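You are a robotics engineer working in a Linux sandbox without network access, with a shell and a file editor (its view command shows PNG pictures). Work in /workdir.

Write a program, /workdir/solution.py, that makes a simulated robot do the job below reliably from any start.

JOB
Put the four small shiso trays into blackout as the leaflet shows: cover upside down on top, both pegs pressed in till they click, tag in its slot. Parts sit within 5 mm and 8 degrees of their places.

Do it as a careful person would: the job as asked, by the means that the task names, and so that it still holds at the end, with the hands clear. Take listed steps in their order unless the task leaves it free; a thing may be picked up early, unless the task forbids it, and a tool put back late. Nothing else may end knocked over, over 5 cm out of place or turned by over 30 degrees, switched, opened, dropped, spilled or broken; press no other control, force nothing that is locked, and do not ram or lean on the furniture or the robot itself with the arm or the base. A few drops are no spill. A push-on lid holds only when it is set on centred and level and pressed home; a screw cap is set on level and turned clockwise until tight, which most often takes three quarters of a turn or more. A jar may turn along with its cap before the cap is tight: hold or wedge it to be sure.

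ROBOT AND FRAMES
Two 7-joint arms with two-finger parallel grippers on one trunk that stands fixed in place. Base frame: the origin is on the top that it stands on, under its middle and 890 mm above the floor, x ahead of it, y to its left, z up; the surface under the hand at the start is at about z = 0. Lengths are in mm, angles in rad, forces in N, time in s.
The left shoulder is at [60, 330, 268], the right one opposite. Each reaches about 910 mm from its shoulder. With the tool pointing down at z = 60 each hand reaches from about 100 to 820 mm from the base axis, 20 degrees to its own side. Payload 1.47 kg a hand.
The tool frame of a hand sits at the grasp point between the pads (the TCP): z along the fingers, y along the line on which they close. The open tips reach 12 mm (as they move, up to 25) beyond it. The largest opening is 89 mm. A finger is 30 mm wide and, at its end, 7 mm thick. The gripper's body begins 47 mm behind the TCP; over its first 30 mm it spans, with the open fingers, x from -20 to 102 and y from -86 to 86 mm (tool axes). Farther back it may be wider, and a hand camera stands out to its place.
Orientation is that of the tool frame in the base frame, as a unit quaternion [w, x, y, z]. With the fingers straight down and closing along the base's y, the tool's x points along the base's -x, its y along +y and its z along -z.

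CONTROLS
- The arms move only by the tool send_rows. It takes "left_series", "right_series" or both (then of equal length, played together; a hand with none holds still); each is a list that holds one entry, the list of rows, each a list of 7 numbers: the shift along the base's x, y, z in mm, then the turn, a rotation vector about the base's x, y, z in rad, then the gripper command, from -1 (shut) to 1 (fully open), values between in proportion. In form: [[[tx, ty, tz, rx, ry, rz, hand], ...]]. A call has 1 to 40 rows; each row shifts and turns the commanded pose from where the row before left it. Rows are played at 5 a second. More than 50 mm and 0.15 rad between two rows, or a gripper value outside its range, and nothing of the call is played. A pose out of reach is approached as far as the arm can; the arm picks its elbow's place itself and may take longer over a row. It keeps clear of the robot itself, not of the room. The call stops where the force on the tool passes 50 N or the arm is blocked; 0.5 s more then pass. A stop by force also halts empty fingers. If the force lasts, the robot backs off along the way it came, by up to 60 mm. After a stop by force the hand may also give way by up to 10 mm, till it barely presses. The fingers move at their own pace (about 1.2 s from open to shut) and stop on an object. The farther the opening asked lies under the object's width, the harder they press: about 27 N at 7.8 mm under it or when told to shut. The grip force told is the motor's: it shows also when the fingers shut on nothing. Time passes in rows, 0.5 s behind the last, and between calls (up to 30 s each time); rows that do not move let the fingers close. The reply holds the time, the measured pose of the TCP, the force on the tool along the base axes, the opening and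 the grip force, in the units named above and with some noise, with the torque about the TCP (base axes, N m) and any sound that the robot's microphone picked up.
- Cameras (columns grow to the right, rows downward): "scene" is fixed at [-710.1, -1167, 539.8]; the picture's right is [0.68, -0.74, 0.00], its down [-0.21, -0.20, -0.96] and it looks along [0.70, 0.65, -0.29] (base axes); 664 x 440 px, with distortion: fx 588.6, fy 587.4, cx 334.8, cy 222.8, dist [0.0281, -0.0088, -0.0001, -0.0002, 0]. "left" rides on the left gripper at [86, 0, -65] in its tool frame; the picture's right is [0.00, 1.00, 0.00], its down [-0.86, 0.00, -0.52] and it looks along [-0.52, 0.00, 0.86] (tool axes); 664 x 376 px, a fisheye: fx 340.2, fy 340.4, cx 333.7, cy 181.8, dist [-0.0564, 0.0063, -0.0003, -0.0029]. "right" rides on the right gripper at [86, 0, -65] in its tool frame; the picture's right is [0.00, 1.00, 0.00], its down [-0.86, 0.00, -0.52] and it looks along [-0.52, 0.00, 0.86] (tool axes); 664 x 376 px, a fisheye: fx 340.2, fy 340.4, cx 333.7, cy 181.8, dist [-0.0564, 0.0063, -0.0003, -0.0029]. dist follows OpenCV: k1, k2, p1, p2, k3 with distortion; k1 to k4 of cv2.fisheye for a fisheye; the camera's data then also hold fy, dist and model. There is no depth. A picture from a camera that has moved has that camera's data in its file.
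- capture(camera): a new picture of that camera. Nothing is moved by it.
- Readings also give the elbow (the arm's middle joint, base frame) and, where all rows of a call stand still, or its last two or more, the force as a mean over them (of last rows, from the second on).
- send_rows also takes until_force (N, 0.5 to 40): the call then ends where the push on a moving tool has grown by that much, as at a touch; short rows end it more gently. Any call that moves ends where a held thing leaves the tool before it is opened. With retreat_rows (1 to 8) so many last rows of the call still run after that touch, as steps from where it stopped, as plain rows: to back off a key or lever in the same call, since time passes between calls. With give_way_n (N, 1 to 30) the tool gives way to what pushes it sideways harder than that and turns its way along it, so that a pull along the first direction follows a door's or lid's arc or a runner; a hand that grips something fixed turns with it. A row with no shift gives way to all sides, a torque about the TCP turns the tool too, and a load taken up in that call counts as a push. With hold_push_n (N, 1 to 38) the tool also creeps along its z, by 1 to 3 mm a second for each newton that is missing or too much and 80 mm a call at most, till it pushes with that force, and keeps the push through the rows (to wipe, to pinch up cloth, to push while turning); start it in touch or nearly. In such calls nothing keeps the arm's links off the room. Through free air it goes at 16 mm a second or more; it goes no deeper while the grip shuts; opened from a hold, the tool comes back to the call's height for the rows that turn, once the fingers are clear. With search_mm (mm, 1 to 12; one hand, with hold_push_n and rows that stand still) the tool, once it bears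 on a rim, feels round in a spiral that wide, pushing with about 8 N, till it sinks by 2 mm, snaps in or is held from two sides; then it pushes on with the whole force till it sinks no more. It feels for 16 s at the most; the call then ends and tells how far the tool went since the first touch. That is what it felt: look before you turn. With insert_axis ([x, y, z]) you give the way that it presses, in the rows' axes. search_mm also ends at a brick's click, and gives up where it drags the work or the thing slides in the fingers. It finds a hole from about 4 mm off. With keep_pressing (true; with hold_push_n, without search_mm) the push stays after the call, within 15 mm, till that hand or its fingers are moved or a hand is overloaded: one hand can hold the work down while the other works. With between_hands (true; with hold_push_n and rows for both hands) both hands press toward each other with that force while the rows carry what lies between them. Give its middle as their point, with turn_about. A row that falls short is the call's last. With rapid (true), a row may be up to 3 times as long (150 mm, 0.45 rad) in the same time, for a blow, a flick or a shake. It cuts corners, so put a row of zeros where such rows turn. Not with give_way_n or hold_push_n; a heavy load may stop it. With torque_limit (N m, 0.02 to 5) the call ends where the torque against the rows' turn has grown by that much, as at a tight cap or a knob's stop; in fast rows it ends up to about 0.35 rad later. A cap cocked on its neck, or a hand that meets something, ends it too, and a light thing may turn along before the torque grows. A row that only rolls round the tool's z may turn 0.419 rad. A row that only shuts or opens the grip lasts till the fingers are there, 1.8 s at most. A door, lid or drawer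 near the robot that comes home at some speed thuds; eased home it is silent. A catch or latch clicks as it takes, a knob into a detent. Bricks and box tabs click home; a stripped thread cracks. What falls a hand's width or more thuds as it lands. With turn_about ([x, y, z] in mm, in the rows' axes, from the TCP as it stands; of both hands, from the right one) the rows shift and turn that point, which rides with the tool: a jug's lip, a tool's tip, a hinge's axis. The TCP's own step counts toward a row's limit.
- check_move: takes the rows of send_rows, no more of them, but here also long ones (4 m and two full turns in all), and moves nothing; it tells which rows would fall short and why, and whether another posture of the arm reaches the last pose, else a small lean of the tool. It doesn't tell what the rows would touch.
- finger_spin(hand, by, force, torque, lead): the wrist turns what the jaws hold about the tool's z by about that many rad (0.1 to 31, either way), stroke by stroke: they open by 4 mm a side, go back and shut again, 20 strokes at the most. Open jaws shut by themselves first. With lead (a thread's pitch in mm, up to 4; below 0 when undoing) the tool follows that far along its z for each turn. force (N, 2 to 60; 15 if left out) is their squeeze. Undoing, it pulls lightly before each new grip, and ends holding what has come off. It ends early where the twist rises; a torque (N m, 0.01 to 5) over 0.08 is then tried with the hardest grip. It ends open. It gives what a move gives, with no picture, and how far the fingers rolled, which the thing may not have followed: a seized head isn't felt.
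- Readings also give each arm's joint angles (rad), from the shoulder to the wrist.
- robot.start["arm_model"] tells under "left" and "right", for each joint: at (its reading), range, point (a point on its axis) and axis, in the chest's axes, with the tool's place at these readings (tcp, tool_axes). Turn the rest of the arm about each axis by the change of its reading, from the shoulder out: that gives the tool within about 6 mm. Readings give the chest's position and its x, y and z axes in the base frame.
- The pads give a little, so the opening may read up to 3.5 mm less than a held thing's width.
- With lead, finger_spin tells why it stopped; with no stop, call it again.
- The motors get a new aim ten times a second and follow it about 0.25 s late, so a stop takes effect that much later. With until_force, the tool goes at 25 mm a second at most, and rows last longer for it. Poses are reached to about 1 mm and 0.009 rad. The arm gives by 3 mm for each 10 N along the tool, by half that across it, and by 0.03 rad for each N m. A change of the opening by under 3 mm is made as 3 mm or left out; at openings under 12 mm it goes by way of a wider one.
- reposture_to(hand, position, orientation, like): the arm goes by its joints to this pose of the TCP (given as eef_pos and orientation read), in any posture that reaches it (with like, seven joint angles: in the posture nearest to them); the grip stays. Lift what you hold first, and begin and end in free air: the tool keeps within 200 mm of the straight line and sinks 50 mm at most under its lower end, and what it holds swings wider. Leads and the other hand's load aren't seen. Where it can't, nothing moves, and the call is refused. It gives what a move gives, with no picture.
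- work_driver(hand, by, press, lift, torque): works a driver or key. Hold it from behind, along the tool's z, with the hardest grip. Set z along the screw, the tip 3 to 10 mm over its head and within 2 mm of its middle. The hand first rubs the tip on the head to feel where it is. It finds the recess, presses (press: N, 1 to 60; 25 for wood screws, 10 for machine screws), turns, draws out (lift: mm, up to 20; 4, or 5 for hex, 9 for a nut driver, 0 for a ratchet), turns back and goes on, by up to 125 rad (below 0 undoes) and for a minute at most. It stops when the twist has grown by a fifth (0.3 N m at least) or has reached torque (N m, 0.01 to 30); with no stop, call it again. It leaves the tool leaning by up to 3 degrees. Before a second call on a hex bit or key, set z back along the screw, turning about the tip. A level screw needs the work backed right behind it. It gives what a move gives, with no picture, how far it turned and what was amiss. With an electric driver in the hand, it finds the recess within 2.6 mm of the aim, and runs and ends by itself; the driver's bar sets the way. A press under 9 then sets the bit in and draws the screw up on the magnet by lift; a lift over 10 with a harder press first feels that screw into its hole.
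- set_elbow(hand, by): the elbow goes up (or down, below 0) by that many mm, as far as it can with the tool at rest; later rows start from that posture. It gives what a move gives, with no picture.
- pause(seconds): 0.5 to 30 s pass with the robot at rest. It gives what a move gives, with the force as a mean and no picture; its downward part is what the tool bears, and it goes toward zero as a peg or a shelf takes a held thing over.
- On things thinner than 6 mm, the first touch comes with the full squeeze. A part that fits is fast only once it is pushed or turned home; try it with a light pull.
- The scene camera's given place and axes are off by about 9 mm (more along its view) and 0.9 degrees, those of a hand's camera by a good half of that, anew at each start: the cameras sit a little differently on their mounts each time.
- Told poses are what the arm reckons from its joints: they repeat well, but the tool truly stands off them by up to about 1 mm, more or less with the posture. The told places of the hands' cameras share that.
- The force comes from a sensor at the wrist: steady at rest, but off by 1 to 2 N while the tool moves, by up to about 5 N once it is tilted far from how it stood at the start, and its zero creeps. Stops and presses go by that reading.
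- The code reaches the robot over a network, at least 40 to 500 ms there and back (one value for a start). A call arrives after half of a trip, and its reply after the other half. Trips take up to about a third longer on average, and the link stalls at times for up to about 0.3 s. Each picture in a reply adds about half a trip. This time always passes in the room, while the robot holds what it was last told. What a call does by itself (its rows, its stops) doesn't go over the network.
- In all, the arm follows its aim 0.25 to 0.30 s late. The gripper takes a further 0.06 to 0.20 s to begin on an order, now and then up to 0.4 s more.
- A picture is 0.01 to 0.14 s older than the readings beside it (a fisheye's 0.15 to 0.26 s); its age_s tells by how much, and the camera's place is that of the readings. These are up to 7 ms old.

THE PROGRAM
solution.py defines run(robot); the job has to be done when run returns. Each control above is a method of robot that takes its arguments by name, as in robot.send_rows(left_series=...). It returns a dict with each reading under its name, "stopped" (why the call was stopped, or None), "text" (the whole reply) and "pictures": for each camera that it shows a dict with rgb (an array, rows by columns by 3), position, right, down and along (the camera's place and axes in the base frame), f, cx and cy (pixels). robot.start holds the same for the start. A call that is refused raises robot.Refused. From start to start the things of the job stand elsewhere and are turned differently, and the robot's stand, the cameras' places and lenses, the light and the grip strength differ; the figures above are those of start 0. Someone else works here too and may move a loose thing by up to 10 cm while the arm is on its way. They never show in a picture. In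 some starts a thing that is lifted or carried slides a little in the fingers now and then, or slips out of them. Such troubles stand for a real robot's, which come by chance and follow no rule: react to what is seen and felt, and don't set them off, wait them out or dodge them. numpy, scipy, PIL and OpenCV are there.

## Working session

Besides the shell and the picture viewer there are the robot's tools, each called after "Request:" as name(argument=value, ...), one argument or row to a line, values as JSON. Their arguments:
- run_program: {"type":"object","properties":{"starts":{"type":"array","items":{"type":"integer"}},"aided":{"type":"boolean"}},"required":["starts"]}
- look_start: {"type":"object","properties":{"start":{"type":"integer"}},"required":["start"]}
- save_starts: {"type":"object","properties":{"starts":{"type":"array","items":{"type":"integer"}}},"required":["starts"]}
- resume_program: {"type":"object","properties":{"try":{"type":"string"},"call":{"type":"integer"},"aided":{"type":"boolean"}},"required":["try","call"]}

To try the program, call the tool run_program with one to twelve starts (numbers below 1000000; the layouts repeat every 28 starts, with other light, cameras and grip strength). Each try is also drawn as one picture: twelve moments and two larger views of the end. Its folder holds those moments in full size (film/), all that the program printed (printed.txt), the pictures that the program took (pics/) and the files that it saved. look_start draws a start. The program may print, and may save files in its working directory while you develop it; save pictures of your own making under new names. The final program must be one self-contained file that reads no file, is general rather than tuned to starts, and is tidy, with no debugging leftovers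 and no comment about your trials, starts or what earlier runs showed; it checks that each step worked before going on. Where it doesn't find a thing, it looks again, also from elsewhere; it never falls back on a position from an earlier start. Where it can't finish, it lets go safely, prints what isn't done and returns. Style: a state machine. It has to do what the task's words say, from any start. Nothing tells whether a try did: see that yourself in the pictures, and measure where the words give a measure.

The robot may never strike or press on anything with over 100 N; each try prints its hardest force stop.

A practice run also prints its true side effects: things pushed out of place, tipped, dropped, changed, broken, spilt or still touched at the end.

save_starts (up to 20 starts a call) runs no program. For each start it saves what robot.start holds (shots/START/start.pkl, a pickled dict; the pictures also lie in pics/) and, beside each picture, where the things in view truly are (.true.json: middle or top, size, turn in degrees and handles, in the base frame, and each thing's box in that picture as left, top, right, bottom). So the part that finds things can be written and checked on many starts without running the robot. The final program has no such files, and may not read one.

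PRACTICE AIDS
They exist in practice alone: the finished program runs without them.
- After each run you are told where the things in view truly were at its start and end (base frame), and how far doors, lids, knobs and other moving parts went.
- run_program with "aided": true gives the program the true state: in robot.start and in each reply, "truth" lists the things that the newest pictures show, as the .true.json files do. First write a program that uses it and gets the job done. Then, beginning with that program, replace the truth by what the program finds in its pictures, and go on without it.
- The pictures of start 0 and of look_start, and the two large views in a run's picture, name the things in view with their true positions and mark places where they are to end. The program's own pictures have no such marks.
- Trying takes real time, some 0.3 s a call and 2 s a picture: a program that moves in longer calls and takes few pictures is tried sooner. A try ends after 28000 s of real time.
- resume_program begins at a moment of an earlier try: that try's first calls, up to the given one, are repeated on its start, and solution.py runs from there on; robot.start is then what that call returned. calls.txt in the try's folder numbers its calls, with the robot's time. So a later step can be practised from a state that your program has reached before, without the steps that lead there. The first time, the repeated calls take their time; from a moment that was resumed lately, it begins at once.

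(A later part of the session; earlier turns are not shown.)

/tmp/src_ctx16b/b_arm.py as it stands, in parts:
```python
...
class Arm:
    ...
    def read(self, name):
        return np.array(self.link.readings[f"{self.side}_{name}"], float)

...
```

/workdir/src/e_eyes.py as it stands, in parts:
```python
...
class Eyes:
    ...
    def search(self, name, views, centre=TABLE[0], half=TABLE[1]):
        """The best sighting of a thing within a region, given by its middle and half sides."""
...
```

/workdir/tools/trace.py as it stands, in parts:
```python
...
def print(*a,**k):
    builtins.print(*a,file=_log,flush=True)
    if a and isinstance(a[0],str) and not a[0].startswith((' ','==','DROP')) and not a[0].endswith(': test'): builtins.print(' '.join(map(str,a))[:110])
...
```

```bash
cd /workdir && for r in runs/04[4-9]_* runs/05[1-9]_* runs/06[0-5]_*; do [ -f $r/log.txt ] && grep -v GLIDE $r/log.txt | grep -A3 "== gauge_hang" | grep -v "^--" | python3 -c "
import sys,re
r='$r'; k=int(r.split('start')[1])%28
t=sys.stdin.read()
for m in re.finditer(r'send_rows (\w+) 3 [\d.]+ (\[.*?\]) F (\[.*?\]).*?row (\d+).*\n\s+hang (\S+)\n(.*)',t): print(k,r[5:],m[1],m[2],m[3],'row',m[4],'hang',round(float(m[5]),1))
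"; done | sort -n > /tmp/h.txt; wc -l /tmp/h.txt; awk '{print $NF}' /tmp/h.txt | sort -n | tr '\n' ' '; echo; awk '$NF>2.0 || $NF<-2.5 || $1==13 || $1==6' /tmp/h.txt
```

```text
79 /tmp/h.txt
-3.4 -2.9 -2.0 -1.8 -1.8 -1.7 -1.6 -1.4 -1.3 -1.3 -1.2 -1.1 -1.1 -1.1 -0.9 -0.7 -0.7 -0.7 -0.7 -0.6 -0.6 -0.5 -0.5 -0.4 -0.3 -0.3 -0.3 -0.3 -0.2 -0.2 -0.2 -0.1 -0.1 -0.1 0.0 0.1 0.1 0.2 0.2 0.3 0.3 0.4 0.4 0.7 0.8 0.8 1.0 1.0 1.4 1.5 1.9 2.4 4.0 4.0 4.0 4.0 4.0 4.0 4.0 4.0 4.0 4.0 4.0 4.0 4.0 4.0 4.0 4.0 4.0 4.0 4.0 4.0 4.0 4.0 4.0 4.0 4.0 4.0 4.0 
0 047_start84 right [334.5, -320.7, 321.9] [0.4, 0.0, -0.3] row 5 hang 4.0
1 047_start85 right [340.0, -304.0, 297.4] [-0.1, 0.1, -1.5] row 10 hang -2.9
2 044_start58 right [332.7, -260.7, 320.9] [0.1, -0.6, -0.3] row 6 hang 4.0
3 044_start59 right [341.0, -312.4, 307.4] [-0.5, 0.7, -0.9] row 8 hang 2.4
3 047_start87 right [339.7, -40.8, 320.9] [0.6, -0.2, -0.2] row 18 hang 4.0
4 052_start116 right [441.0, -47.6, 316.1] [0.4, 0.3, 1.4] row 17 hang 4.0
6 044_start62 right [166.2, -144.1, 296.9] [-0.3, 0.0, -1.1] row 10 hang -0.1
6 058_start118 right [167.1, -143.9, 296.7] [-0.1, 0.5, 0.4] row 10 hang -0.3
6 065_start146 right [174.2, -142.9, 288.9] [0.7, 0.6, -2.5] row 11 hang -3.4
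7 044_start63 right [389.3, 86.5, 346.0] [0.6, -0.2, -0.2] row 12 hang 4.0
8 058_start120 right [334.0, -340.2, 317.1] [0.4, -0.4, -0.9] row 5 hang 4.0
9 048_start93 right [339.5, -311.6, 319.4] [0.5, -0.6, 0.4] row 6 hang 4.0
10 058_start122 right [340.0, -310.1, 318.7] [0.3, 0.2, -0.3] row 6 hang 4.0
11 058_start123 right [340.5, -307.1, 314.8] [0.9, 2.2, -1.6] row 6 hang 4.0
13 046_start69 left [420.8, -160.1, 305.1] [0.2, -0.4, -2.0] row 9 hang 0.1
13 049_start97 left [414.9, -160.7, 299.6] [0.3, 0.3, -0.4] row 9 hang -0.7
13 058_start125 left [413.6, -160.3, 301.0] [0.4, 0.2, 0.7] row 9 hang 0.8
13 065_start153 left [414.0, -162.4, 316.8] [0.8, 0.4, -0.5] row 5 hang 4.0
14 058_start126 right [339.5, -268.4, 319.1] [0.2, -0.4, -0.1] row 6 hang 4.0
15 046_start71 right [334.8, -312.6, 319.8] [1.2, 0.1, -1.0] row 6 hang 4.0
16 049_start100 right [320.8, -268.9, 317.0] [0.6, 0.4, 0.1] row 7 hang 4.0
17 049_start101 right [411.2, 269.3, 341.1] [-0.6, 0.5, -1.3] row 12 hang 4.0
17 058_start129 right [410.8, 269.0, 340.6] [-0.6, -0.6, -0.7] row 13 hang 4.0
18 046_start74 right [391.6, -121.5, 323.4] [0.1, -0.1, -1.6] row 5 hang 4.0
19 046_start75 left [335.6, 354.1, 343.5] [-0.5, -0.1, -1.8] row 13 hang 4.0
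19 061_start131 left [335.5, 354.4, 342.5] [-0.6, -0.5, -1.7] row 13 hang 4.0
20 046_start76 right [339.3, -217.8, 319.7] [0.0, -0.2, 0.0] row 6 hang 4.0
20 061_start132 right [340.7, -204.6, 314.7] [0.0, 0.7, -1.8] row 5 hang 4.0
21 046_start77 right [326.3, -302.0, 314.6] [0.0, -0.1, -1.5] row 5 hang 4.0
22 061_start134 right [338.4, -320.4, 319.9] [1.0, -0.4, 0.5] row 6 hang 4.0
23 046_start79 right [334.6, -207.7, 318.7] [-0.2, 0.2, -0.6] row 6 hang 4.0
24 061_start136 right [340.0, -318.0, 324.2] [0.2, -0.4, -1.2] row 5 hang 4.0
25 047_start81 left [339.7, 359.0, 344.7] [-0.1, 0.1, -1.5] row 13 hang 4.0
25 061_start137 left [340.0, 95.2, 316.7] [0.4, 0.1, 0.2] row 5 hang 4.0
27 061_start139 right [340.9, -261.0, 318.5] [0.0, 0.1, 0.0] row 6 hang 4.0
```

```bash
cd /workdir && cat > /tmp/h2.py <<'EOF'
import re,glob,numpy as np
out=[]
for f in sorted(glob.glob('runs/04[4-9]_*/log.txt')+glob.glob('runs/05[1-9]_*/log.txt')+glob.glob('runs/06[0-5]_*/log.txt')):
    L=[l for l in open(f) if 'GLIDE' not in l]; tray=None
    for i,l in enumerate(L):
        m=re.search(r'see \d+\s+tray (\[.*?\]) yaw (\S+)',l)
        if m: tray=np.array(eval(m[1]))
        if l.startswith('== lay_cover'): plan=L[i+1]
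        if l.startswith('    hang'):
            h=float(l.split()[1]); nxt=''.join(L[i+1:i+12])
            t=re.findall(r'see \d+\s+tray (\[.*?\])',nxt); c=re.findall(r'see \d+\s+cover (\[.*?\]) yaw (\S+)',nxt)
            if not t or not c or tray is None: print(f,h,'??',nxt[:150].replace('\n','|')); continue
            t=np.array(eval(t[-1])); cc=np.array(eval(c[-1][0])); a=eval(plan.split('args')[1])
            z=eval(re.search(r'(\[.*?\])',L[i-1])[1])
            ear=(t-np.array(z))[:2]; ear/=np.linalg.norm(ear)
            out.append((h>3.9,round(h,1),f[5:-8],'tray',round((t-tray)[:2]@ear,1),round(np.linalg.norm(t-tray),1),'cover along',round((cc-t)[:2]@ear,1),'side',round(float(np.cross(ear,(cc-t)[:2])),1),'lean',a[1],'lasttilt',a[7],'skew',a[8],'h',a[-1],'z',z[2]))
for o in sorted(out): print(*o[1:])
EOF
python3 /tmp/h2.py 2>/dev/null
```

```text
(no output)
```

```bash
cd /workdir && sed -i 's/float(np.cross(ear,(cc-t)\[:2\]))/float(np.linalg.det([ear,(cc-t)[:2]]))/; s/,round((t-tray)\[:2\]@ear,1)/,round(float((t-tray)[:2]@ear),1)/' /tmp/h2.py; python3 /tmp/h2.py 2>&1 | cut -c1-200
```

```text
Traceback (most recent call last):
  File "/tmp/h2.py", line 16, in <module>
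    out.append((h>3.9,round(h,1),f[5:-8],'tray',round(float((t-tray)[:2]@ear),1),round(np.linalg.norm(t-tray),1),'cover along',round((cc-t)[:2]@ear,1),'side',round(float(np.linalg.det([ear,(cc-t)[:2]]
                                                                                                                                                                                                        
IndexError: list index out of range
```

```bash
cd /workdir && sed -i "s/a=eval(plan.split('args')\[1\])/a=eval(plan.split('args')[1])+[0]*9/; s/'h',a\[-1\]/'h',a[-10]/" /tmp/h2.py; python3 /tmp/h2.py 2>&1 | cut -c1-130 | sed 's/cover along/cov/'
```

```text
runs/047_start81/log.txt 4.0 ?? DROP 10.3 [([300.0, 527.0, 56.0], -78.0, 13)]|lay_cover: test|== recover cover 441.6|== find_again
-3.4 065_start146 tray 7.9 8.0 cov -6.6 side -0.3 lean 0.52 lasttilt 0.0 skew 0.0 h 40.0 z 288.9
-2.9 047_start85 tray 0.0 0.8 cov 2.4 side -10.7 lean 0.52 lasttilt 0.0 skew 0.0 h 40.0 z 297.4
-2.0 048_start86 tray 5.6 5.6 cov -6.0 side -0.4 lean 0.09 lasttilt 0.0 skew 0.0 h 40.0 z 303.0
-1.8 046_start72 tray 0.2 0.4 cov 0.0 side 8.4 lean 0.09 lasttilt 0.0 skew 0 h 0.0 z 303.2
-1.8 061_start130 tray 0.4 0.7 cov -0.3 side -12.8 lean -0.35 lasttilt 0.0 skew 0.0 h 40.0 z 304.8
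-1.7 061_start133 tray 2.7 2.7 cov -1.9 side -0.0 lean 0.52 lasttilt 0.0 skew 0.0 h 40.0 z 298.6
-1.6 051_start108 tray 0.4 0.4 cov 1.4 side -10.4 lean 0.09 lasttilt 0.0 skew 0.0 h 40.0 z 303.4
-1.4 047_start82 tray 0.3 0.5 cov -0.1 side 11.8 lean 0.09 lasttilt 0.0 skew 0.0 h 40.0 z 303.6
-1.3 047_start81 tray 0.0 0.0 cov 3.0 side -10.9 lean 0.52 lasttilt 0.0 skew 0.0 h 40.0 z 299.0
-1.3 058_start121 tray 0.4 0.4 cov 0.5 side -9.6 lean 0.09 lasttilt 0.0 skew 0.0 h 40.0 z 303.7
-1.2 051_start110 tray 0.6 0.7 cov -0.5 side 3.9 lean -0.35 lasttilt 0.0 skew 0.0 h 40.0 z 305.4
-1.1 044_start61 tray 5.0 5.0 cov -5.8 side -0.7 lean 0.52 lasttilt 0.0 skew 0 h 0.0 z 299.2
-1.1 046_start78 tray 1.6 1.6 cov -1.6 side 0.3 lean 0.09 lasttilt 0.0 skew 0 h 0.0 z 303.9
-1.1 058_start127 tray 0.9 0.9 cov -0.2 side -5.2 lean -0.35 lasttilt 0.0 skew 0.0 h 40.0 z 305.5
-0.9 044_start65 tray -0.4 1.2 cov -0.3 side 3.1 lean 0.09 lasttilt 0.0 skew 0 h 0.0 z 304.0
-0.7 044_start67 tray 4.0 4.1 cov -5.1 side -0.4 lean 0.52 lasttilt 0.0 skew 0 h 0.0 z 299.6
-0.7 048_start91 tray -0.6 0.6 cov -0.6 side -8.6 lean -0.35 lasttilt 0.0 skew 0.0 h 40.0 z 305.9
-0.7 049_start97 tray -0.1 0.7 cov 0.5 side 11.4 lean 0.52 lasttilt 0.0 skew 0.0 h 40.0 z 299.6
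-0.7 051_start113 tray 0.3 0.5 cov -0.2 side -9.7 lean -0.35 lasttilt 0.0 skew 0.0 h 40.0 z 305.9
-0.6 049_start96 tray 0.0 0.7 cov -0.7 side -11.8 lean -0.35 lasttilt 0.0 skew 0.0 h 40.0 z 306.0
-0.6 061_start138 tray -0.6 0.8 cov 0.0 side 5.3 lean -0.35 lasttilt 0.0 skew 0.0 h 40.0 z 306.0
-0.5 049_start95 tray -0.2 0.4 cov 0.7 side 10.4 lean -0.35 lasttilt 0.0 skew 0.0 h 40.0 z 306.1
-0.5 051_start107 tray 0.1 0.1 cov -0.2 side -3.9 lean -0.35 lasttilt 0.0 skew 0.0 h 40.0 z 306.1
-0.4 044_start64 tray -0.2 0.7 cov -1.0 side -2.0 lean -0.35 lasttilt 0.0 skew 0 h 0.0 z 306.1
-0.3 049_start99 tray 0.4 0.6 cov 0.9 side -0.0 lean -0.35 lasttilt 0.0 skew 0.0 h 40.0 z 306.3
-0.3 058_start118 tray -0.5 0.6 cov 3.2 side 8.8 lean 0.09 lasttilt 0.0 skew 0.0 h 40.0 z 296.7
-0.3 061_start135 tray 0.3 0.7 cov 2.2 side 10.6 lean 0.09 lasttilt 0.0 skew 0.0 h 40.0 z 304.7
-0.3 061_start141 tray 0.0 1.1 cov 0.8 side -8.0 lean -0.35 lasttilt 0.0 skew 0.0 h 40.0 z 306.3
-0.2 044_start56 tray 0.2 0.3 cov 0.2 side 3.9 lean -0.35 lasttilt 0.0 skew 0 h 0.0 z 306.4
-0.2 049_start98 tray -0.2 0.4 cov 0.6 side 8.5 lean -0.35 lasttilt 0.0 skew 0.0 h 40.0 z 306.4
-0.2 052_start115 tray 0.5 0.5 cov 0.9 side -12.3 lean 0.09 lasttilt 0.0 skew 0.0 h 40.0 z 304.7
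-0.1 044_start57 tray -0.1 0.4 cov 1.5 side -0.2 lean -0.35 lasttilt 0.0 skew 0 h 0.0 z 306.5
-0.1 044_start62 tray -0.7 0.7 cov 0.6 side -7.7 lean 0.09 lasttilt 0.0 skew 0 h 0.0 z 296.9
-0.1 048_start83 tray 3.9 4.0 cov -6.0 side 0.7 lean 0.52 lasttilt 0.0 skew 0.0 h 40.0 z 300.2
0.0 051_start106 tray 0.1 0.1 cov 0.8 side 8.5 lean 0.52 lasttilt 0.0 skew 0.0 h 40.0 z 300.3
0.1 046_start69 tray -0.3 0.3 cov 0.3 side 7.6 lean 0.09 lasttilt 0.0 skew 0 h 0.0 z 305.1
0.1 051_start112 tray 0.5 0.7 cov 0.2 side 5.5 lean -0.35 lasttilt 0.0 skew 0.0 h 40.0 z 306.7
0.2 058_start128 tray -0.1 0.5 cov 2.1 side 7.0 lean -0.35 lasttilt 0.0 skew 0.0 h 40.0 z 306.8
0.2 061_start140 tray 3.8 3.8 cov -6.0 side 0.0 lean -0.35 lasttilt 0.0 skew 0.0 h 40.0 z 306.8
0.3 048_start89 tray -0.1 0.5 cov 0.4 side 0.4 lean -0.35 lasttilt 0.0 skew 0.0 h 40.0 z 306.9
0.3 052_start114 tray 0.2 0.5 cov 2.7 side 11.4 lean -0.35 lasttilt 0.0 skew 0.0 h 40.0 z 306.9
0.4 044_start60 tray 0.3 0.3 cov 1.5 side 9.5 lean 0.52 lasttilt 0.0 skew 0 h 0.0 z 300.7
0.4 046_start70 tray 0.3 0.4 cov -0.9 side 7.6 lean 0.09 lasttilt 0.0 skew 0 h 0.0 z 305.4
0.7 051_start109 tray -1.3 1.3 cov 1.4 side 0.1 lean 0.52 lasttilt 0.0 skew 0.0 h 40.0 z 301.0
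0.8 052_start117 tray 1.2 1.2 cov -2.1 side -6.0 lean 0.09 lasttilt 0.0 skew 0.0 h 40.0 z 305.8
0.8 058_start125 tray -0.2 0.7 cov -0.6 side 9.4 lean 0.52 lasttilt 0.0 skew 0.0 h 40.0 z 301.0
1.0 048_start88 tray 5.4 5.5 cov -6.9 side -0.4 lean 0.52 lasttilt 0.0 skew 0.0 h 100.0 z 301.3
1.0 058_start124 tray 0.6 0.6 cov -0.9 side -4.7 lean 0.09 lasttilt 0.0 skew 0.0 h 40.0 z 306.0
1.4 049_start94 tray 0.2 0.2 cov 0.0 side 1.3 lean 0.52 lasttilt 0.0 skew 0.0 h 40.0 z 301.7
1.5 058_start119 tray -0.7 0.8 cov -0.3 side -7.6 lean 0.52 lasttilt 0.0 skew 0.0 h 100.0 z 301.8
1.9 044_start66 tray 1.0 1.0 cov 2.0 side 3.0 lean 0.52 lasttilt 0.0 skew 0 h 0.0 z 302.2
2.4 044_start59 tray 0.5 0.5 cov -2.2 side -2.4 lean 0.09 lasttilt 0.0 skew 0 h 0.0 z 307.4
4.0 044_start58 tray 0.4 0.4 cov 0.4 side -11.3 lean -0.35 lasttilt 0.0 skew 0 h 0.0 z 320.9
4.0 044_start63 tray -0.9 1.0 cov 0.8 side -11.5 lean 0.09 lasttilt 0.0 skew 0 h 0.0 z 346.0
4.0 046_start71 tray -0.2 0.2 cov -0.4 side -4.6 lean -0.35 lasttilt 0.0 skew 0 h 0.0 z 319.8
4.0 046_start74 tray 0.3 0.3 cov 0.9 side 11.3 lean 0.09 lasttilt 0.0 skew 0 h 0.0 z 323.4
4.0 046_start75 tray 0.0 0.1 cov 1.4 side -11.3 lean 0.09 lasttilt 0.0 skew 0 h 0.0 z 343.5
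4.0 046_start76 tray -0.2 0.4 cov 1.0 side -5.0 lean -0.35 lasttilt 0.0 skew 0 h 0.0 z 319.7
4.0 046_start77 tray -0.0 0.4 cov 1.2 side -3.1 lean 0.52 lasttilt 0.0 skew 0 h 0.0 z 314.6
4.0 046_start79 tray 0.5 0.5 cov 1.5 side -11.7 lean 0.09 lasttilt 0.0 skew 0 h 0.0 z 318.7
4.0 047_start84 tray 0.2 0.2 cov 1.9 side 11.8 lean 0.09 lasttilt 0.0 skew 0.0 h 40.0 z 321.9
4.0 047_start87 tray 0.0 0.1 cov 0.4 side -8.3 lean -0.35 lasttilt 0.0 skew 0.0 h 100.0 z 320.9
4.0 048_start93 tray 0.0 0.0 cov 1.6 side -10.7 lean 0.09 lasttilt 0.0 skew 0.0 h 40.0 z 319.4
4.0 049_start100 tray 1.4 1.6 cov 0.0 side 12.1 lean 0.09 lasttilt 0.0 skew 0.0 h 40.0 z 317.0
4.0 049_start101 tray -0.3 0.7 cov 0.1 side 25.5 lean 0.52 lasttilt 0.0 skew 0.17 h 100.0 z 341.1
4.0 052_start116 tray 0.4 0.4 cov 2.2 side -9.6 lean 0.52 lasttilt 0.0 skew 0.0 h 100.0 z 316.1
4.0 058_start120 tray 0.3 0.3 cov 0.5 side -8.8 lean 0.52 lasttilt 0.0 skew 0.0 h 40.0 z 317.1
4.0 058_start122 tray 0.1 0.1 cov -0.9 side -13.1 lean 0.09 lasttilt 0.0 skew 0.0 h 40.0 z 318.7
4.0 058_start123 tray 1.0 1.2 cov 0.5 side 9.6 lean 0.52 lasttilt 0.0 skew 0.0 h 40.0 z 314.8
4.0 058_start126 tray 0.7 0.7 cov 0.1 side -6.7 lean -0.35 lasttilt 0.0 skew 0.0 h 40.0 z 319.1
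4.0 058_start129 tray 0.0 0.0 cov -1.3 side 14.1 lean 0.52 lasttilt 0.0 skew 0.17 h 100.0 z 340.6
4.0 061_start131 tray 0.7 0.8 cov 1.6 side -12.4 lean 0.09 lasttilt 0.0 skew 0.0 h 100.0 z 342.5
4.0 061_start132 tray 0.2 0.5 cov 1.3 side -10.1 lean 0.52 lasttilt 0.0 skew 0.0 h 40.0 z 314.7
4.0 061_start134 tray -0.5 0.7 cov 0.2 side -11.5 lean -0.35 lasttilt 0.0 skew 0.0 h 40.0 z 319.9
4.0 061_start136 tray 0.4 0.5 cov 0.2 side 8.4 lean -0.35 lasttilt 0.0 skew 0.0 h 40.0 z 324.2
4.0 061_start137 tray 0.3 0.4 cov 2.1 side -11.5 lean 0.52 lasttilt 0.0 skew 0.0 h 40.0 z 316.7
4.0 061_start139 tray -0.1 0.1 cov -0.3 side -8.3 lean 0.09 lasttilt 0.0 skew 0.0 h 40.0 z 318.5
4.0 065_start153 tray -0.2 0.3 cov 2.4 side -10.0 lean 0.52 lasttilt 0.0 skew 0.0 h 40.0 z 316.8
```

```bash
cd /workdir; ls; wc -l src/*; grep -n "unseen" src/*.py; diff -r /tmp/src_ctx16b src | head -300
```

```text
exp.py
exp2.py
pics
runs
shots
solution.py
src
start0
tools
view
   135 src/a_head.py
   400 src/b_arm.py
   295 src/c_parts.py
   121 src/d_shapes.py
   510 src/e_eyes.py
   409 src/f_plans.py
   481 src/g_job.py
  2351 total
src/c_parts.py:156:BULK = {"unseen": [Box((450, 0, 130), (600, 2200, 300)), *[box.placed(level([320, 0, 0], 0)) for box in SHELVES]],
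src/e_eyes.py:249:    room = dark_room(views, scene.obstacles("unseen") + ROBOT_STAND, low, (*((half + 150) * 2 // CELL).astype(int), 28))
src/g_job.py:22:        self.link, self.scene = Link(robot), Scene(unseen=level([0, 0, 0], 0))
src/g_job.py:65:        del self.scene["unseen"]
src/g_job.py:100:            self.scene["unseen"] = level([0, 0, 0], 0)
src/g_job.py:112:            self.scene.pop("unseen", None)
diff -r /tmp/src_ctx16b/c_parts.py src/c_parts.py
187a188,189
>         if name == "tag" and self.propped(pose):
>             return self.prop()
237a240,246
>     def prop(self):
>         """The pose of a tag that leans on the cover, with the end of its stem caught in the slot's mouth."""
>         return compose(self["tray"], (vec(SLOT + 2, 0, -2.5), turn(-Y * 35 * DEG)))
> 
>     def propped(self, tag):
>         return apart(tag, self.prop()) < 25
> 
240c249,250
<         return next((place for place in (self.holder(), self.slot()) if stands(tag) and np.linalg.norm(place[0] - tag[0]) < 15), None)
---
>         places = (self.holder(), self.slot()) if stands(tag) and not self.propped(tag) else ()
>         return next((place for place in places if np.linalg.norm(place[0] - tag[0]) < 15), None)
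diff -r /tmp/src_ctx16b/e_eyes.py src/e_eyes.py
316a317,318
> # So many points of its outline have to show before a large thing is believed to lie far from its last place.
> LEAP_HITS = {"tray": 50, "cover": 100}
391c393
<         """Sightings of the tag in its holder, in its slot and in each stance wherever there is ink."""
---
>         """Sightings of the tag in its holder, in or on its slot and in each stance wherever there is ink."""
400c402
<         return [self.sight_tag(views, pose) for pose in (self.scene.holder(), self.scene.slot(), *poses)]
---
>         return [self.sight_tag(views, pose) for pose in (self.scene.holder(), self.scene.slot(), self.scene.prop(), *poses)]
452,453c454,455
<                     leap = name in ("tray", "cover") and np.linalg.norm(other.pose[0] - pose[0]) > 25
<                     seen = seen if leap and other.hits < 100 else other
---
>                     leap = np.linalg.norm(other.pose[0] - pose[0]) > 25
>                     seen = seen if leap and other.hits < LEAP_HITS.get(name, 0) else other
diff -r /tmp/src_ctx16b/f_plans.py src/f_plans.py
336c336
<             if lies(self.scene[name]):
---
>             if lies(self.scene[name]) or self.scene.propped(self.scene[name]):
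diff -r /tmp/src_ctx16b/g_job.py src/g_job.py
138c138
<             return self.judge(True)
---
>             return self.check_cover
155a156,159
>         return self.check_cover
> 
>     def check_cover(self):
>         """Measures the laid cover and the tray, which may have slid under it."""
174c178
<             self.examine("cover")
---
>             self.examine("cover", "tray")
256c260
<             self.examine("cover")
---
>             self.examine("cover", "tray")
```

```bash
cd /workdir; cat src/g_job.py
```

```text
# ---------------------------------------------------------------- the job

MOST_TRIES, MOST_SEARCHES, MOST_TROUBLES = 9, 4, 30
DRAG_REACH, DRAG_DEPTH, DRAGS = 60.0, 5.0, (-70, 70, 140)
# An ear of the cover that lies further than this off the tray's may be out of view of the hand that brings the peg.
ASKEW = 15.0
ROUND_HOPS = [Z * 0] + [heading(angle * DEG) * r for r, step in ((2.3, 60), (1.2, 120), (4.4, 40), (3.2, 90)) for angle in range(0, 360, step)]
SLOT_HOPS = [vec(x, y, 0) for y in (0, 2, -2, 4, -4) for x in (0, 1.3, -1.3, 2.6, -2.6)]
# How high over the top the finger tips go that push a small part.
SKIM = {"peg": 2.5, "tag": 1.3}
ALL_ROUND, ASLANT = range(0, 360, 45), (50, 40, 25)
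# Views of the left hand, mirrored for the right one: x, y, azimuth of the camera.
OVERVIEW = [(270, 700, 180), (330, 580, 180), (350, 420, 90), (330, 180, 180), (350, 0, -90)]


class Job:
    """The state machine: each state does one step, checks it and returns the next state."""

    def __init__(self, robot):
        self.link, self.scene = Link(robot), Scene(unseen=level([0, 0, 0], 0))
        self.planner, self.eyes = Planner(self.link, self.scene), Eyes(self.link, self.scene)
        self.tries, self.fumbles, self.views = collections.Counter(), collections.Counter(), []
        self.done = set()   # the steps that were checked and found done
        self.lost = set()   # things that are not where the scene has them
        self.set_in = {}    # the pegs that wait to be pressed, with the end of the tray at which each stands
        self.part = None    # the part that is being worked on
        self.plan = None    # the plan within whose path a hand is
        self.ways = []      # the ways that were chosen for the next state
        self.grasp = None   # the tool's pose in the frame of the held part
        self.trail = []     # poses and postures that lead back to where the held part was taken

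    def run(self):
        state, troubles = self.raise_hands, 0
        while state:
            try:
                state = state()
            except (Trouble, ArithmeticError, LookupError, ValueError, cv2.error, self.link.robot.Refused) as trouble:
                print(f"{state.__name__}: {trouble}")
                troubles += 1
                if isinstance(trouble, Slipped) and self.plan and len(self.plan.arm.load):
                    self.note_drop()
                if state == self.give_up:
                    return
                state = self.give_up if troubles > MOST_TROUBLES else self.choose if isinstance(trouble, Moved) else self.recover

    # ------------------------------------------------------------ states

    def raise_hands(self):
        for arm in self.planner.arms:
            arm.move(at_height(arm.pose, max(arm.pose[0][2], 360)))
        return self.survey

    def survey(self):
        """Looks over the whole top with both hands, from other sides too if need be, and finds the large things."""
        for attempt in range(3):
            self.views += self.overview(attempt)
            missing = self.eyes.survey(self.views)
            if not missing:
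                break
        if set(missing) & {"board", *PARTS}:
            print("Not found:", ", ".join(missing))
            return self.give_up
        del self.scene["unseen"]
        self.scene["tag"] = self.scene.holder()
        return self.calibrate

    def calibrate(self):
        """Each hand sees the same thing from near by and from several sides, which shows how its camera sits."""
        for arm in self.planner.arms:
            distances = {name: np.linalg.norm((self.scene[name][0] - arm.chain.base)[:2]) for name in ("tray", *SEATS, "cover")}
            name = min(distances, key=lambda name: abs(distances[name] - 350) - 150 * (name == "tray"))
            for azimuth in (0, 120, 240):
                self.views += self.shoot([arm], self.scene[name][0], 240, range(azimuth, azimuth + 80, 25), (12, 25, 0))
        self.eyes.calibrate(self.views)
        self.lost |= set(self.eyes.discover(PEGS, self.views))
        self.done.add("survey")
        return self.choose

    def choose(self):
        """The first step of the leaflet that is not done; before that, what is missed has to be found."""
        steps = [("survey", self.calibrate if "tag" in self.scene else self.survey)] + [(colour, self.seat_pot) for colour in SEATS]
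        steps += [("pots", self.check_pots), ("cover", self.lay_cover)]
        steps += [(name, self.press_peg) for name in self.set_in] + [(name, self.place_peg) for name in PEGS]
        steps += [("tag", self.place_tag), ("all", self.check_all)]
        steps = [(name, self.find_again) for name in PARTS if name in self.lost] + [step for step in steps if step[0] not in self.done]
        if not steps:
            return self.finish
        self.part, state = steps[0]
        self.tries[steps[0]] += 1
        return state if self.tries[steps[0]] <= (MOST_SEARCHES if self.part in self.lost else MOST_TRIES) else self.give_up

    def find_again(self):
        """Seeks a missed part from above its last place and from all round that, then all over the top."""
        name, eyes, views = self.part, self.eyes, []
        place, attempt = at_height(self.scene.get(name, self.scene.rack(1)), BOARD_TOP + 15)[0], self.tries[name, self.find_again]
        sides = [([attempt * 25 + k * 144 + a for a in (0, 20, -20)], (45, 30, 15)) for k in range(5)]
        if name == "cover":
            self.scene["unseen"] = level([0, 0, 0], 0)
        for azimuths, slants in [(ALL_ROUND, (0, 13, 25)), *sides]:
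            views += self.shoot(self.planner.arms, place, 500 if name == "cover" else 300, azimuths, slants)
            seen = eyes.search(name, views, place[:2], (260, 260))
            if merit(seen) > GOOD and (name != "cover" or len(views) > 2):
                break
        else:
            if merit(seen) < FAIR[kind(name)]:
                seen = eyes.search(name, views + self.overview(attempt))
        if eyes.accept(name, seen):
            self.lost.discard(name)
            self.tries[name, self.find_again] = 0
            self.scene.pop("unseen", None)
        return self.choose

    def seat_pot(self):
        colour = self.part
        if self.scene.seated(colour):
            return self.judge(True)
        plan = self.enter(self.planner.pot(colour))
        arm, path = plan.arm, self.take(plan)
        self.carry(path[2], step=25)
        self.carry(*path[3:5])
        target = self.aim(plan, 5, "tray")
        self.carry(shifted(target, Z * 13), step=20, within=0.5)
        arm.feel(shifted(target, -Z * 3), 3, step=2)
        self.scene[colour] = compose(arm.pose, inverse(self.grasp))
        self.release()
        self.look(arm, "tray", colour)
        return self.judge(self.scene.seated(colour))

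    def check_pots(self):
        self.examine("tray", *SEATS)
        self.done -= {colour for colour in SEATS if colour in self.lost or not self.scene.seated(colour)}
        return self.judge(self.done >= set(SEATS))

    def lay_cover(self):
        if self.scene.covered(DRAG_REACH):
            return self.check_cover
        lay_downs = self.planner.lay_downs()
        plans = self.planner.cover(lay_downs)
        self.ways = self.planner.cover_shift(lay_downs) if not plans and stands(self.scene["cover"]) else []
        if self.ways:
            return self.shift_cover
        plan = self.enter(plans or self.planner.cover(lay_downs, DRAGS))
        arm, path, (flip,) = plan.arm, self.take(plan), plan.choice.arguments
        self.carry(*path[2:RAISED + 1], step=20, angle=0.08)
        self.carry(*path[RAISED + 1:TRIPPED], step=25, angle=0.1)
        lift = Z * self.gauge_hang(arm, path[TRIPPED])
        self.carry(shifted(path[TRIPPED], lift))
        self.trail = []
        arm.move(*(shifted(pose, lift) for pose in path[TRIPPED + 1:-2]), between(path[-3], path[-2], 0.75), step=15, angle=0.06)
        arm.feel(shifted(path[-2], -Z * 3), 4, step=2)
        self.scene["cover"] = compose(arm.pose, inverse(ear_grasp(flip.last_tilt - 90 * DEG, flip.sign, flip.reach)))
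        self.release()
        self.examine("cover")
        return self.check_cover

    def check_cover(self):
        """Measures the laid cover and the tray, which may have slid under it."""
        self.examine("cover", "tray", slants=ASLANT)
        self.examine("cover", "tray")
        return self.judge(self.scene.covered(DRAG_REACH))

    def shift_cover(self):
        plan = self.enter(self.ways)
        arm, path = plan.arm, self.take(plan)
        self.carry(*path[2:5], step=20, angle=0.08)
        self.carry(shifted(path[5], Z * 15), step=15)
        arm.feel(shifted(path[5], -Z * 3), 4, step=2)
        self.scene["cover"] = compose(path[5], inverse(self.grasp))
        self.release()
        self.examine("cover")
        return self.choose

    def place_peg(self):
        scene, loose = self.scene, [name for name in PEGS if name not in self.done]
        if max(scene.misfit(1), scene.misfit(-1)) > ASKEW:
            self.examine("cover", "tray")
        holes, racks = ([(name, functools.partial(place, end)) for name in loose for end in (1, -1) if scene.peg_in(place(end)) in (None, name)]
                        for place in (scene.hole, scene.rack))
        return self.stand_up(holes, self.peg_to_tray, racks, self.peg_to_rack)

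    def place_tag(self):
        if self.scene.tagged():
            return self.judge(True)
        return self.stand_up([("tag", self.scene.slot)], self.insert_tag, [("tag", self.scene.holder)], self.insert_tag)

    def stand_up(self, goals, to_goal, rests, to_rest):
        """Chooses how a small part gets to its goal: straight, or by way of another spot or of the place in which it is kept.

        Goals and rests are pairs (part, function that gives the pose); of standing parts, the one that is harder to place goes first."""
        scene, planner = self.scene, self.planner
        direct = [(name, pairs) for name, goal in goals if (pairs := planner.upright(name, goal))]
        direct.sort(key=lambda way: -cost_of(way[1][0]) if stands(scene[way[0]]) else cost_of(way[1][0]))
        detours = [([(name, goal) for name, goal in goals if scene.ledge(name) > 0 or self.fumbles[name] > 1], planner.push, self.push_part)]
        if not direct or not stands(scene[direct[0][0]]) and cost_of(direct[0][1][0]) > EASY:
            detours += [(goals, planner.shift, self.shift_part), (rests, planner.upright, to_rest), (rests, planner.shift, self.shift_part)]
            detours += [(goals, planner.push, self.push_part)] * (not direct)
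        for places, ways, state in detours:
            for self.part, place in places:
                self.ways = [] if self.part in PEGS and stands(scene[self.part]) else ways(self.part, place)
                if self.ways:
                    return state
        if not direct:
            raise Unreachable(f"no way to take {self.part}")
        self.part, self.ways = direct[0]
        return to_goal

    def push_part(self):
        """Sets the shut fingers' tips on the top behind a small part and slides them along."""
        plan = self.enter(self.ways)
        arm, path = plan.arm, self.approach(plan)
        if not arm.feel(shifted(path[1], Z * 2), 5, step=5):
            arm.send(arm.still(6), hold_push_n=2.5, insert_axis=[0, 0, -1])
            gap = arm.pose[0][2] - path[1][0][2]
            lift = Z * (gap * (gap > -4) + SKIM[kind(self.part)])
            arm.move(shifted(path[1], lift), within=0.5)
            arm.feel(shifted(path[2], lift), 6, step=4)
            self.scene[self.part] = self.scene.resting(self.part, shifted(self.scene[self.part], arm.pose[0] - path[1][0]))
        self.fumbles[self.part] = 0
        self.release()
        self.examine(self.part)
        return self.choose

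    def shift_part(self):
        place = self.fetch()
        self.carry(shifted(place.path[1], Z * 12), step=20)
        place.arm.feel(shifted(place.path[1], -Z * 4), 3, step=2)
        self.scene[self.part] = compose(place.path[1], inverse(self.grasp))
        self.release()
        self.look(place.arm, self.part)
        return self.choose

    def peg_to_rack(self):
        place = self.fetch()
        self.seek(shifted(self.aim(place, 1, "board"), Z * (SHANK_LENGTH - PEG_PROUD)), SHANK_LENGTH - 2, ROUND_HOPS)
        self.release()
        self.look(place.arm, self.part)
        return self.choose

    def peg_to_tray(self):
        """Puts the peg's point into the cover's hole, draws that over the tray's hole and lets the peg in."""
        name, place = self.part, self.fetch()
        end = min((1, -1), key=lambda end: np.linalg.norm(self.scene.hole(end)[0] - place.path[1][0]))
        askew = self.scene.misfit(end) > ASKEW
        rim = shifted(self.aim(place, 1, *["cover"] * (not askew), "tray"), Z * (SHANK_LENGTH - EAR_THICK - PEG_PROUD))
        if not self.scene.covered(DRAG_REACH):
            self.done -= set() if self.done & set(PEGS) else {"cover"}
            raise Trouble("the cover is out of place")
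        offset = self.scene.cover_hole(end) - self.scene.hole(end)[0]
        hop = self.seek(shifted(rim, offset + Z * EAR_THICK), DRAG_DEPTH + np.clip(offset[2], 0, 4), ROUND_HOPS)
        rim, bulge = shifted(rim, hop / 2), self.scene.hole(end)[1][:, 0] * (offset @ offset) / (16 * HOLE)
        drawn = at_height(rim, max(rim[0][2] + 1.5, place.arm.pose[0][2]))
        place.arm.move(shifted(between(place.arm.pose, drawn, 0.5), bulge), drawn, step=5)
        self.seek(rim, 7.5, ROUND_HOPS)
        self.set_in[name] = end
        self.release()
        self.look(place.arm, "cover", "tray", name)
        if askew:
            self.examine("cover", "tray")
        return self.choose

    def press_peg(self):
        name, end = self.part, self.set_in.pop(self.part)
        if self.scene.peg_in(self.scene.hole(end)) != name or self.scene.misfit(end) > 7:
            return self.choose
        plan = self.enter(self.planner.press(name, end))
        arm, home = plan.arm, plan.path[1]
        arm.move(shifted(home, Z * 18), step=20, within=0.5)
        touched = arm.feel(shifted(home, -Z * 3), 3, step=1.5)
        proud = arm.pose[0][2] - home[0][2]
        if touched and (proud < 2.5 or proud < 11 and arm.press(24)):
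            self.done.add(name)
            self.scene[name] = self.scene.hole(end)
        self.release()
        self.look(arm, "cover", "tray", name)
        return self.choose

    def insert_tag(self):
        """Lets the tag into the tray's slot, or into its holder on the way there."""
        place = self.fetch()
        arm, home = place.arm, self.aim(place, 1, "tray", "board")
        self.seek(shifted(home, Z * STEM_LENGTH), STEM_LENGTH + 1, [self.scene["tag"][1] @ hop for hop in SLOT_HOPS])
        if arm.pose[0][2] > home[0][2] + 2:
            arm.feel(at_height(arm.pose, home[0][2] - 1), 8, step=1.5)
        self.scene["tag"] = self.scene.resting("tag", self.scene["tag"])
        self.release()
        self.look(arm, "tray", "tag")
        return self.judge(self.scene.tagged())

    def check_all(self):
        scene = self.scene
        self.examine("cover", "tray", *PEGS, slants=ASLANT)
        in_place = {scene.peg_in(scene.hole(1)), scene.peg_in(scene.hole(-1)), scene.tagged() and "tag"} - self.lost
        self.done -= {*PEGS, "tag"} - in_place
        return self.judge(scene.covered(5) and self.done >= {"tag", *PEGS})

    def recover(self):
        """Puts back what is held, draws the hand away and looks for the part again."""
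        self.let_go()
        if "survey" in self.done and self.part not in self.lost:
            self.examine(self.part if self.part in self.scene else "tray")
        return self.choose

    def finish(self):
        for arm in self.planner.arms:
            self.park(arm)
        print("The blackout set is complete.")

    def give_up(self):
        print("Not done:", ", ".join(name for name in (*SEATS, "cover", *PEGS, "tag") if name not in self.done) or "the last check")
        self.let_go()

    # ------------------------------------------------------------ moves that the states share

    def judge(self, worked):
        if worked and self.part not in self.lost:
            self.done.add(self.part)
        return self.choose

    def note_drop(self):
        """The part that left the fingers is to be sought under the hand."""
        pose = compose(self.plan.arm.pose, inverse(self.grasp))
        self.scene[self.part] = pose if kind(self.part) in SMALL else self.scene.resting(self.part, pose)
        self.lost.add(self.part)
        self.trail = []

    def park(self, arm):
        arm.reposture(PARKED, self.scene.obstacles())

    def enter(self, plans):
        """Parks the other arm and brings a hand to the beginning of the first plan that it can get to."""
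        for plan in plans[:5]:
            arm = plan.arm
            try:
                if not self.trail:
                    self.plan = None
                    self.park(arm.other)
                    if abs(arm.asked - plan.opening) > 3:
                        arm.grip(plan.opening)
                arm.reposture(plan.entry, self.scene.obstacles(*([self.part] if self.trail else [])))
                arm.move(plan.path[0])
            except Unreachable as reason:
                print(reason)
                continue
            self.plan = plan
            return plan
        raise Unreachable(f"no clear way for {self.part}")

    def shoot(self, arms, target, distance, azimuths, slants):
        """A list with a view of a point, or an empty one if no hand gets there."""
        plans = self.planner.view(arms, target, distance, azimuths, slants)
        return [self.eyes.picture(self.enter(plans).arm)] if plans else []

    def overview(self, attempt):
        """Views that cover the top, from other sides at each attempt."""
        return [view for arm, side in zip(self.planner.arms, (1, -1)) for x, y, azimuth in OVERVIEW
                for view in self.shoot([arm], vec(x, y * side, 0), 470, [azimuth * side + attempt * 70 + a for a in (0, 20, -20)], (0, 10))]

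    def look(self, arm, *names):
        """Brings the scene up to date from where a hand is; tells whether all in view is about where it was."""
        before = dict(self.scene)
        missed = self.eyes.review(arm, names, self.part if self.trail else None)
        self.lost |= (missed & set(PARTS)) - ({"tray", *SEATS} if "cover" in self.done or self.scene.covered(DRAG_REACH) else set())
        self.scene.update({colour: self.scene.seat(colour) for colour in SEATS if colour in self.done and colour not in names})
        return not self.lost & set(names) and all(np.linalg.norm(self.scene[name][0] - before[name][0]) < 20 for name in before)

    def examine(self, *names, slants=(0, 13, 25)):
        """Looks at things from above the first of them."""
        self.look(self.enter(self.planner.view(self.planner.arms, self.scene[names[0]][0], 330, ALL_ROUND, slants)).arm, *names)

    def approach(self, plan):
        """Looks at the part once more and brings the fingers close over it; returns the path as it then is."""
        if not self.look(plan.arm, *["board"] * (self.part == "tag"), self.part):
            raise Moved("something is not where it was")
        path = plan.renewed()
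        near = between(path[1], path[0], 25 / READY)
        plan.arm.move(path[0])
        if plan.arm.feel(near, 6, step=5):
            self.lost.add(self.part)
            raise Trouble(f"the fingers met something above {self.part}")
        plan.arm.move(near, within=0.5)
        return path

    def take(self, plan):
        """Grips the part; returns the path on which it is to go."""
        arm, path = plan.arm, self.approach(plan)
        width = plan.opening - PLAY[kind(self.part)]
        blocked = arm.feel(path[1], 5, step=5) and arm.miss(path[1]) > 3
        if blocked or not max(1.2, (HEAD_WIDTH if self.part in PEGS else width) - 3.5) < arm.grip(0) < width + 3.5:
            self.lost.add(self.part)
            self.fumbles[self.part] += 1
            raise Trouble(f"the fingers {'met something above' if blocked else 'missed'} {self.part}, {arm.opening:.0f} mm apart")
        self.grasp = compose(inverse(self.scene[self.part]), path[1])
        arm.load = placed(LOADS[kind(self.part)], inverse(self.grasp))
        self.trail = [path[1]]
        return path

    def carry(self, *poses, **pace):
        self.plan.arm.move(*poses, **pace)
        self.trail += poses

    def fetch(self):
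        """Takes a small part and brings it over its goal; returns the plan for setting it down."""
        pick = self.enter(list(dict.fromkeys(pick for pick, _ in self.ways)))
        path = self.take(pick)
        if pick.arm.feel(between(path[1], path[2], 0.2), 10, step=4):
            self.fumbles[self.part] += 1
            raise Trouble(f"{self.part} does not come free")
        self.carry(path[2], step=15)
        self.trail.append(pick.arm.posture)
        place = self.enter([place for first, place in self.ways if first is pick])
        self.trail.append(place.path[0])
        return place

    def watch(self, arm, *names):
        """Looks at how the held part lies in the hand, and at the named things."""
        self.scene[self.part] = compose(arm.pose, inverse(self.grasp))
        self.look(arm, *names)
        self.grasp = compose(inverse(self.scene[self.part]), arm.pose)

    def aim(self, plan, index, *names):
        """Looks at the held part and its goal; returns the pose of that index, corrected for how the part lies in the hand."""
        planned = self.grasp
        self.watch(plan.arm, *names)
        target = compose(compose(plan.choice()[index], inverse(planned)), self.grasp)
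        if apart(target, plan.path[index]) > 30 or self.lost & set(names):
            raise Trouble(f"{self.part} or its goal has moved")
        return target

    def seek(self, rim, depth, hops):
        """Lets the held part into a hole, `depth` below the pose in which its end is level with the rim.

        Where it bears on the rim it tries beside that; returns the hop that let it in."""
        arm = self.plan.arm
        if arm.pose[0][2] > rim[0][2] + 20:
            self.carry(shifted(rim, Z * 12), step=20)
            if arm.feel(shifted(rim, Z * 2), 3, step=3):
                rim = at_height(rim, arm.pose[0][2])
        for hop in hops:
            arm.move(shifted(rim, hop + Z * 1.5), within=0.6)
            arm.feel(shifted(rim, hop - Z * depth), 5, step=1.5)
            if arm.pose[0][2] < rim[0][2] - min(depth / 2, 4):
                self.scene[self.part] = compose(arm.pose, inverse(self.grasp))
                return hop
            arm.move(shifted(rim, hop + Z * 1.5))
        raise Trouble(f"{self.part} does not find its hole")

    def gauge_hang(self, arm, trip):
        """Touches the top with the hanging cover's lower ear; tells by how much the hand has to stay above its plan."""
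        if not arm.feel(shifted(trip, -Z * 52), 3, step=5):
            raise Trouble("the cover does not reach the top")
        gaps = arm.pose[0][2] - trip[0][2] + (self.scene["tray"][0][2] - TRIP_OVERLAP - vec(BOARD_TOP, 0)) - 1.2
        return float(np.clip(min(gaps, key=abs), -4, 4))

    def release(self):
        arm, self.trail = self.plan.arm, []
        arm.load = NO_LOAD
        arm.grip(self.plan.opening)
        arm.move(shifted(arm.pose, self.plan.retreat), step=25)

    def let_go(self):
        """Takes a held part back the way it came, then opens the hand and lifts it."""
        if not self.plan:
            return
        arm = self.plan.arm
        while self.trail:
            station = self.trail.pop()
            if not self.trail:
                arm.feel(station, 4, step=5)
                self.scene[self.part] = compose(arm.pose, inverse(self.grasp))
            elif isinstance(station, np.ndarray):
                arm.reposture(station, self.scene.obstacles(self.part))
            else:
                arm.move(station, step=25, angle=0.1)
        self.release()
        self.plan = None


def run(robot):
    Job(robot).run()
```

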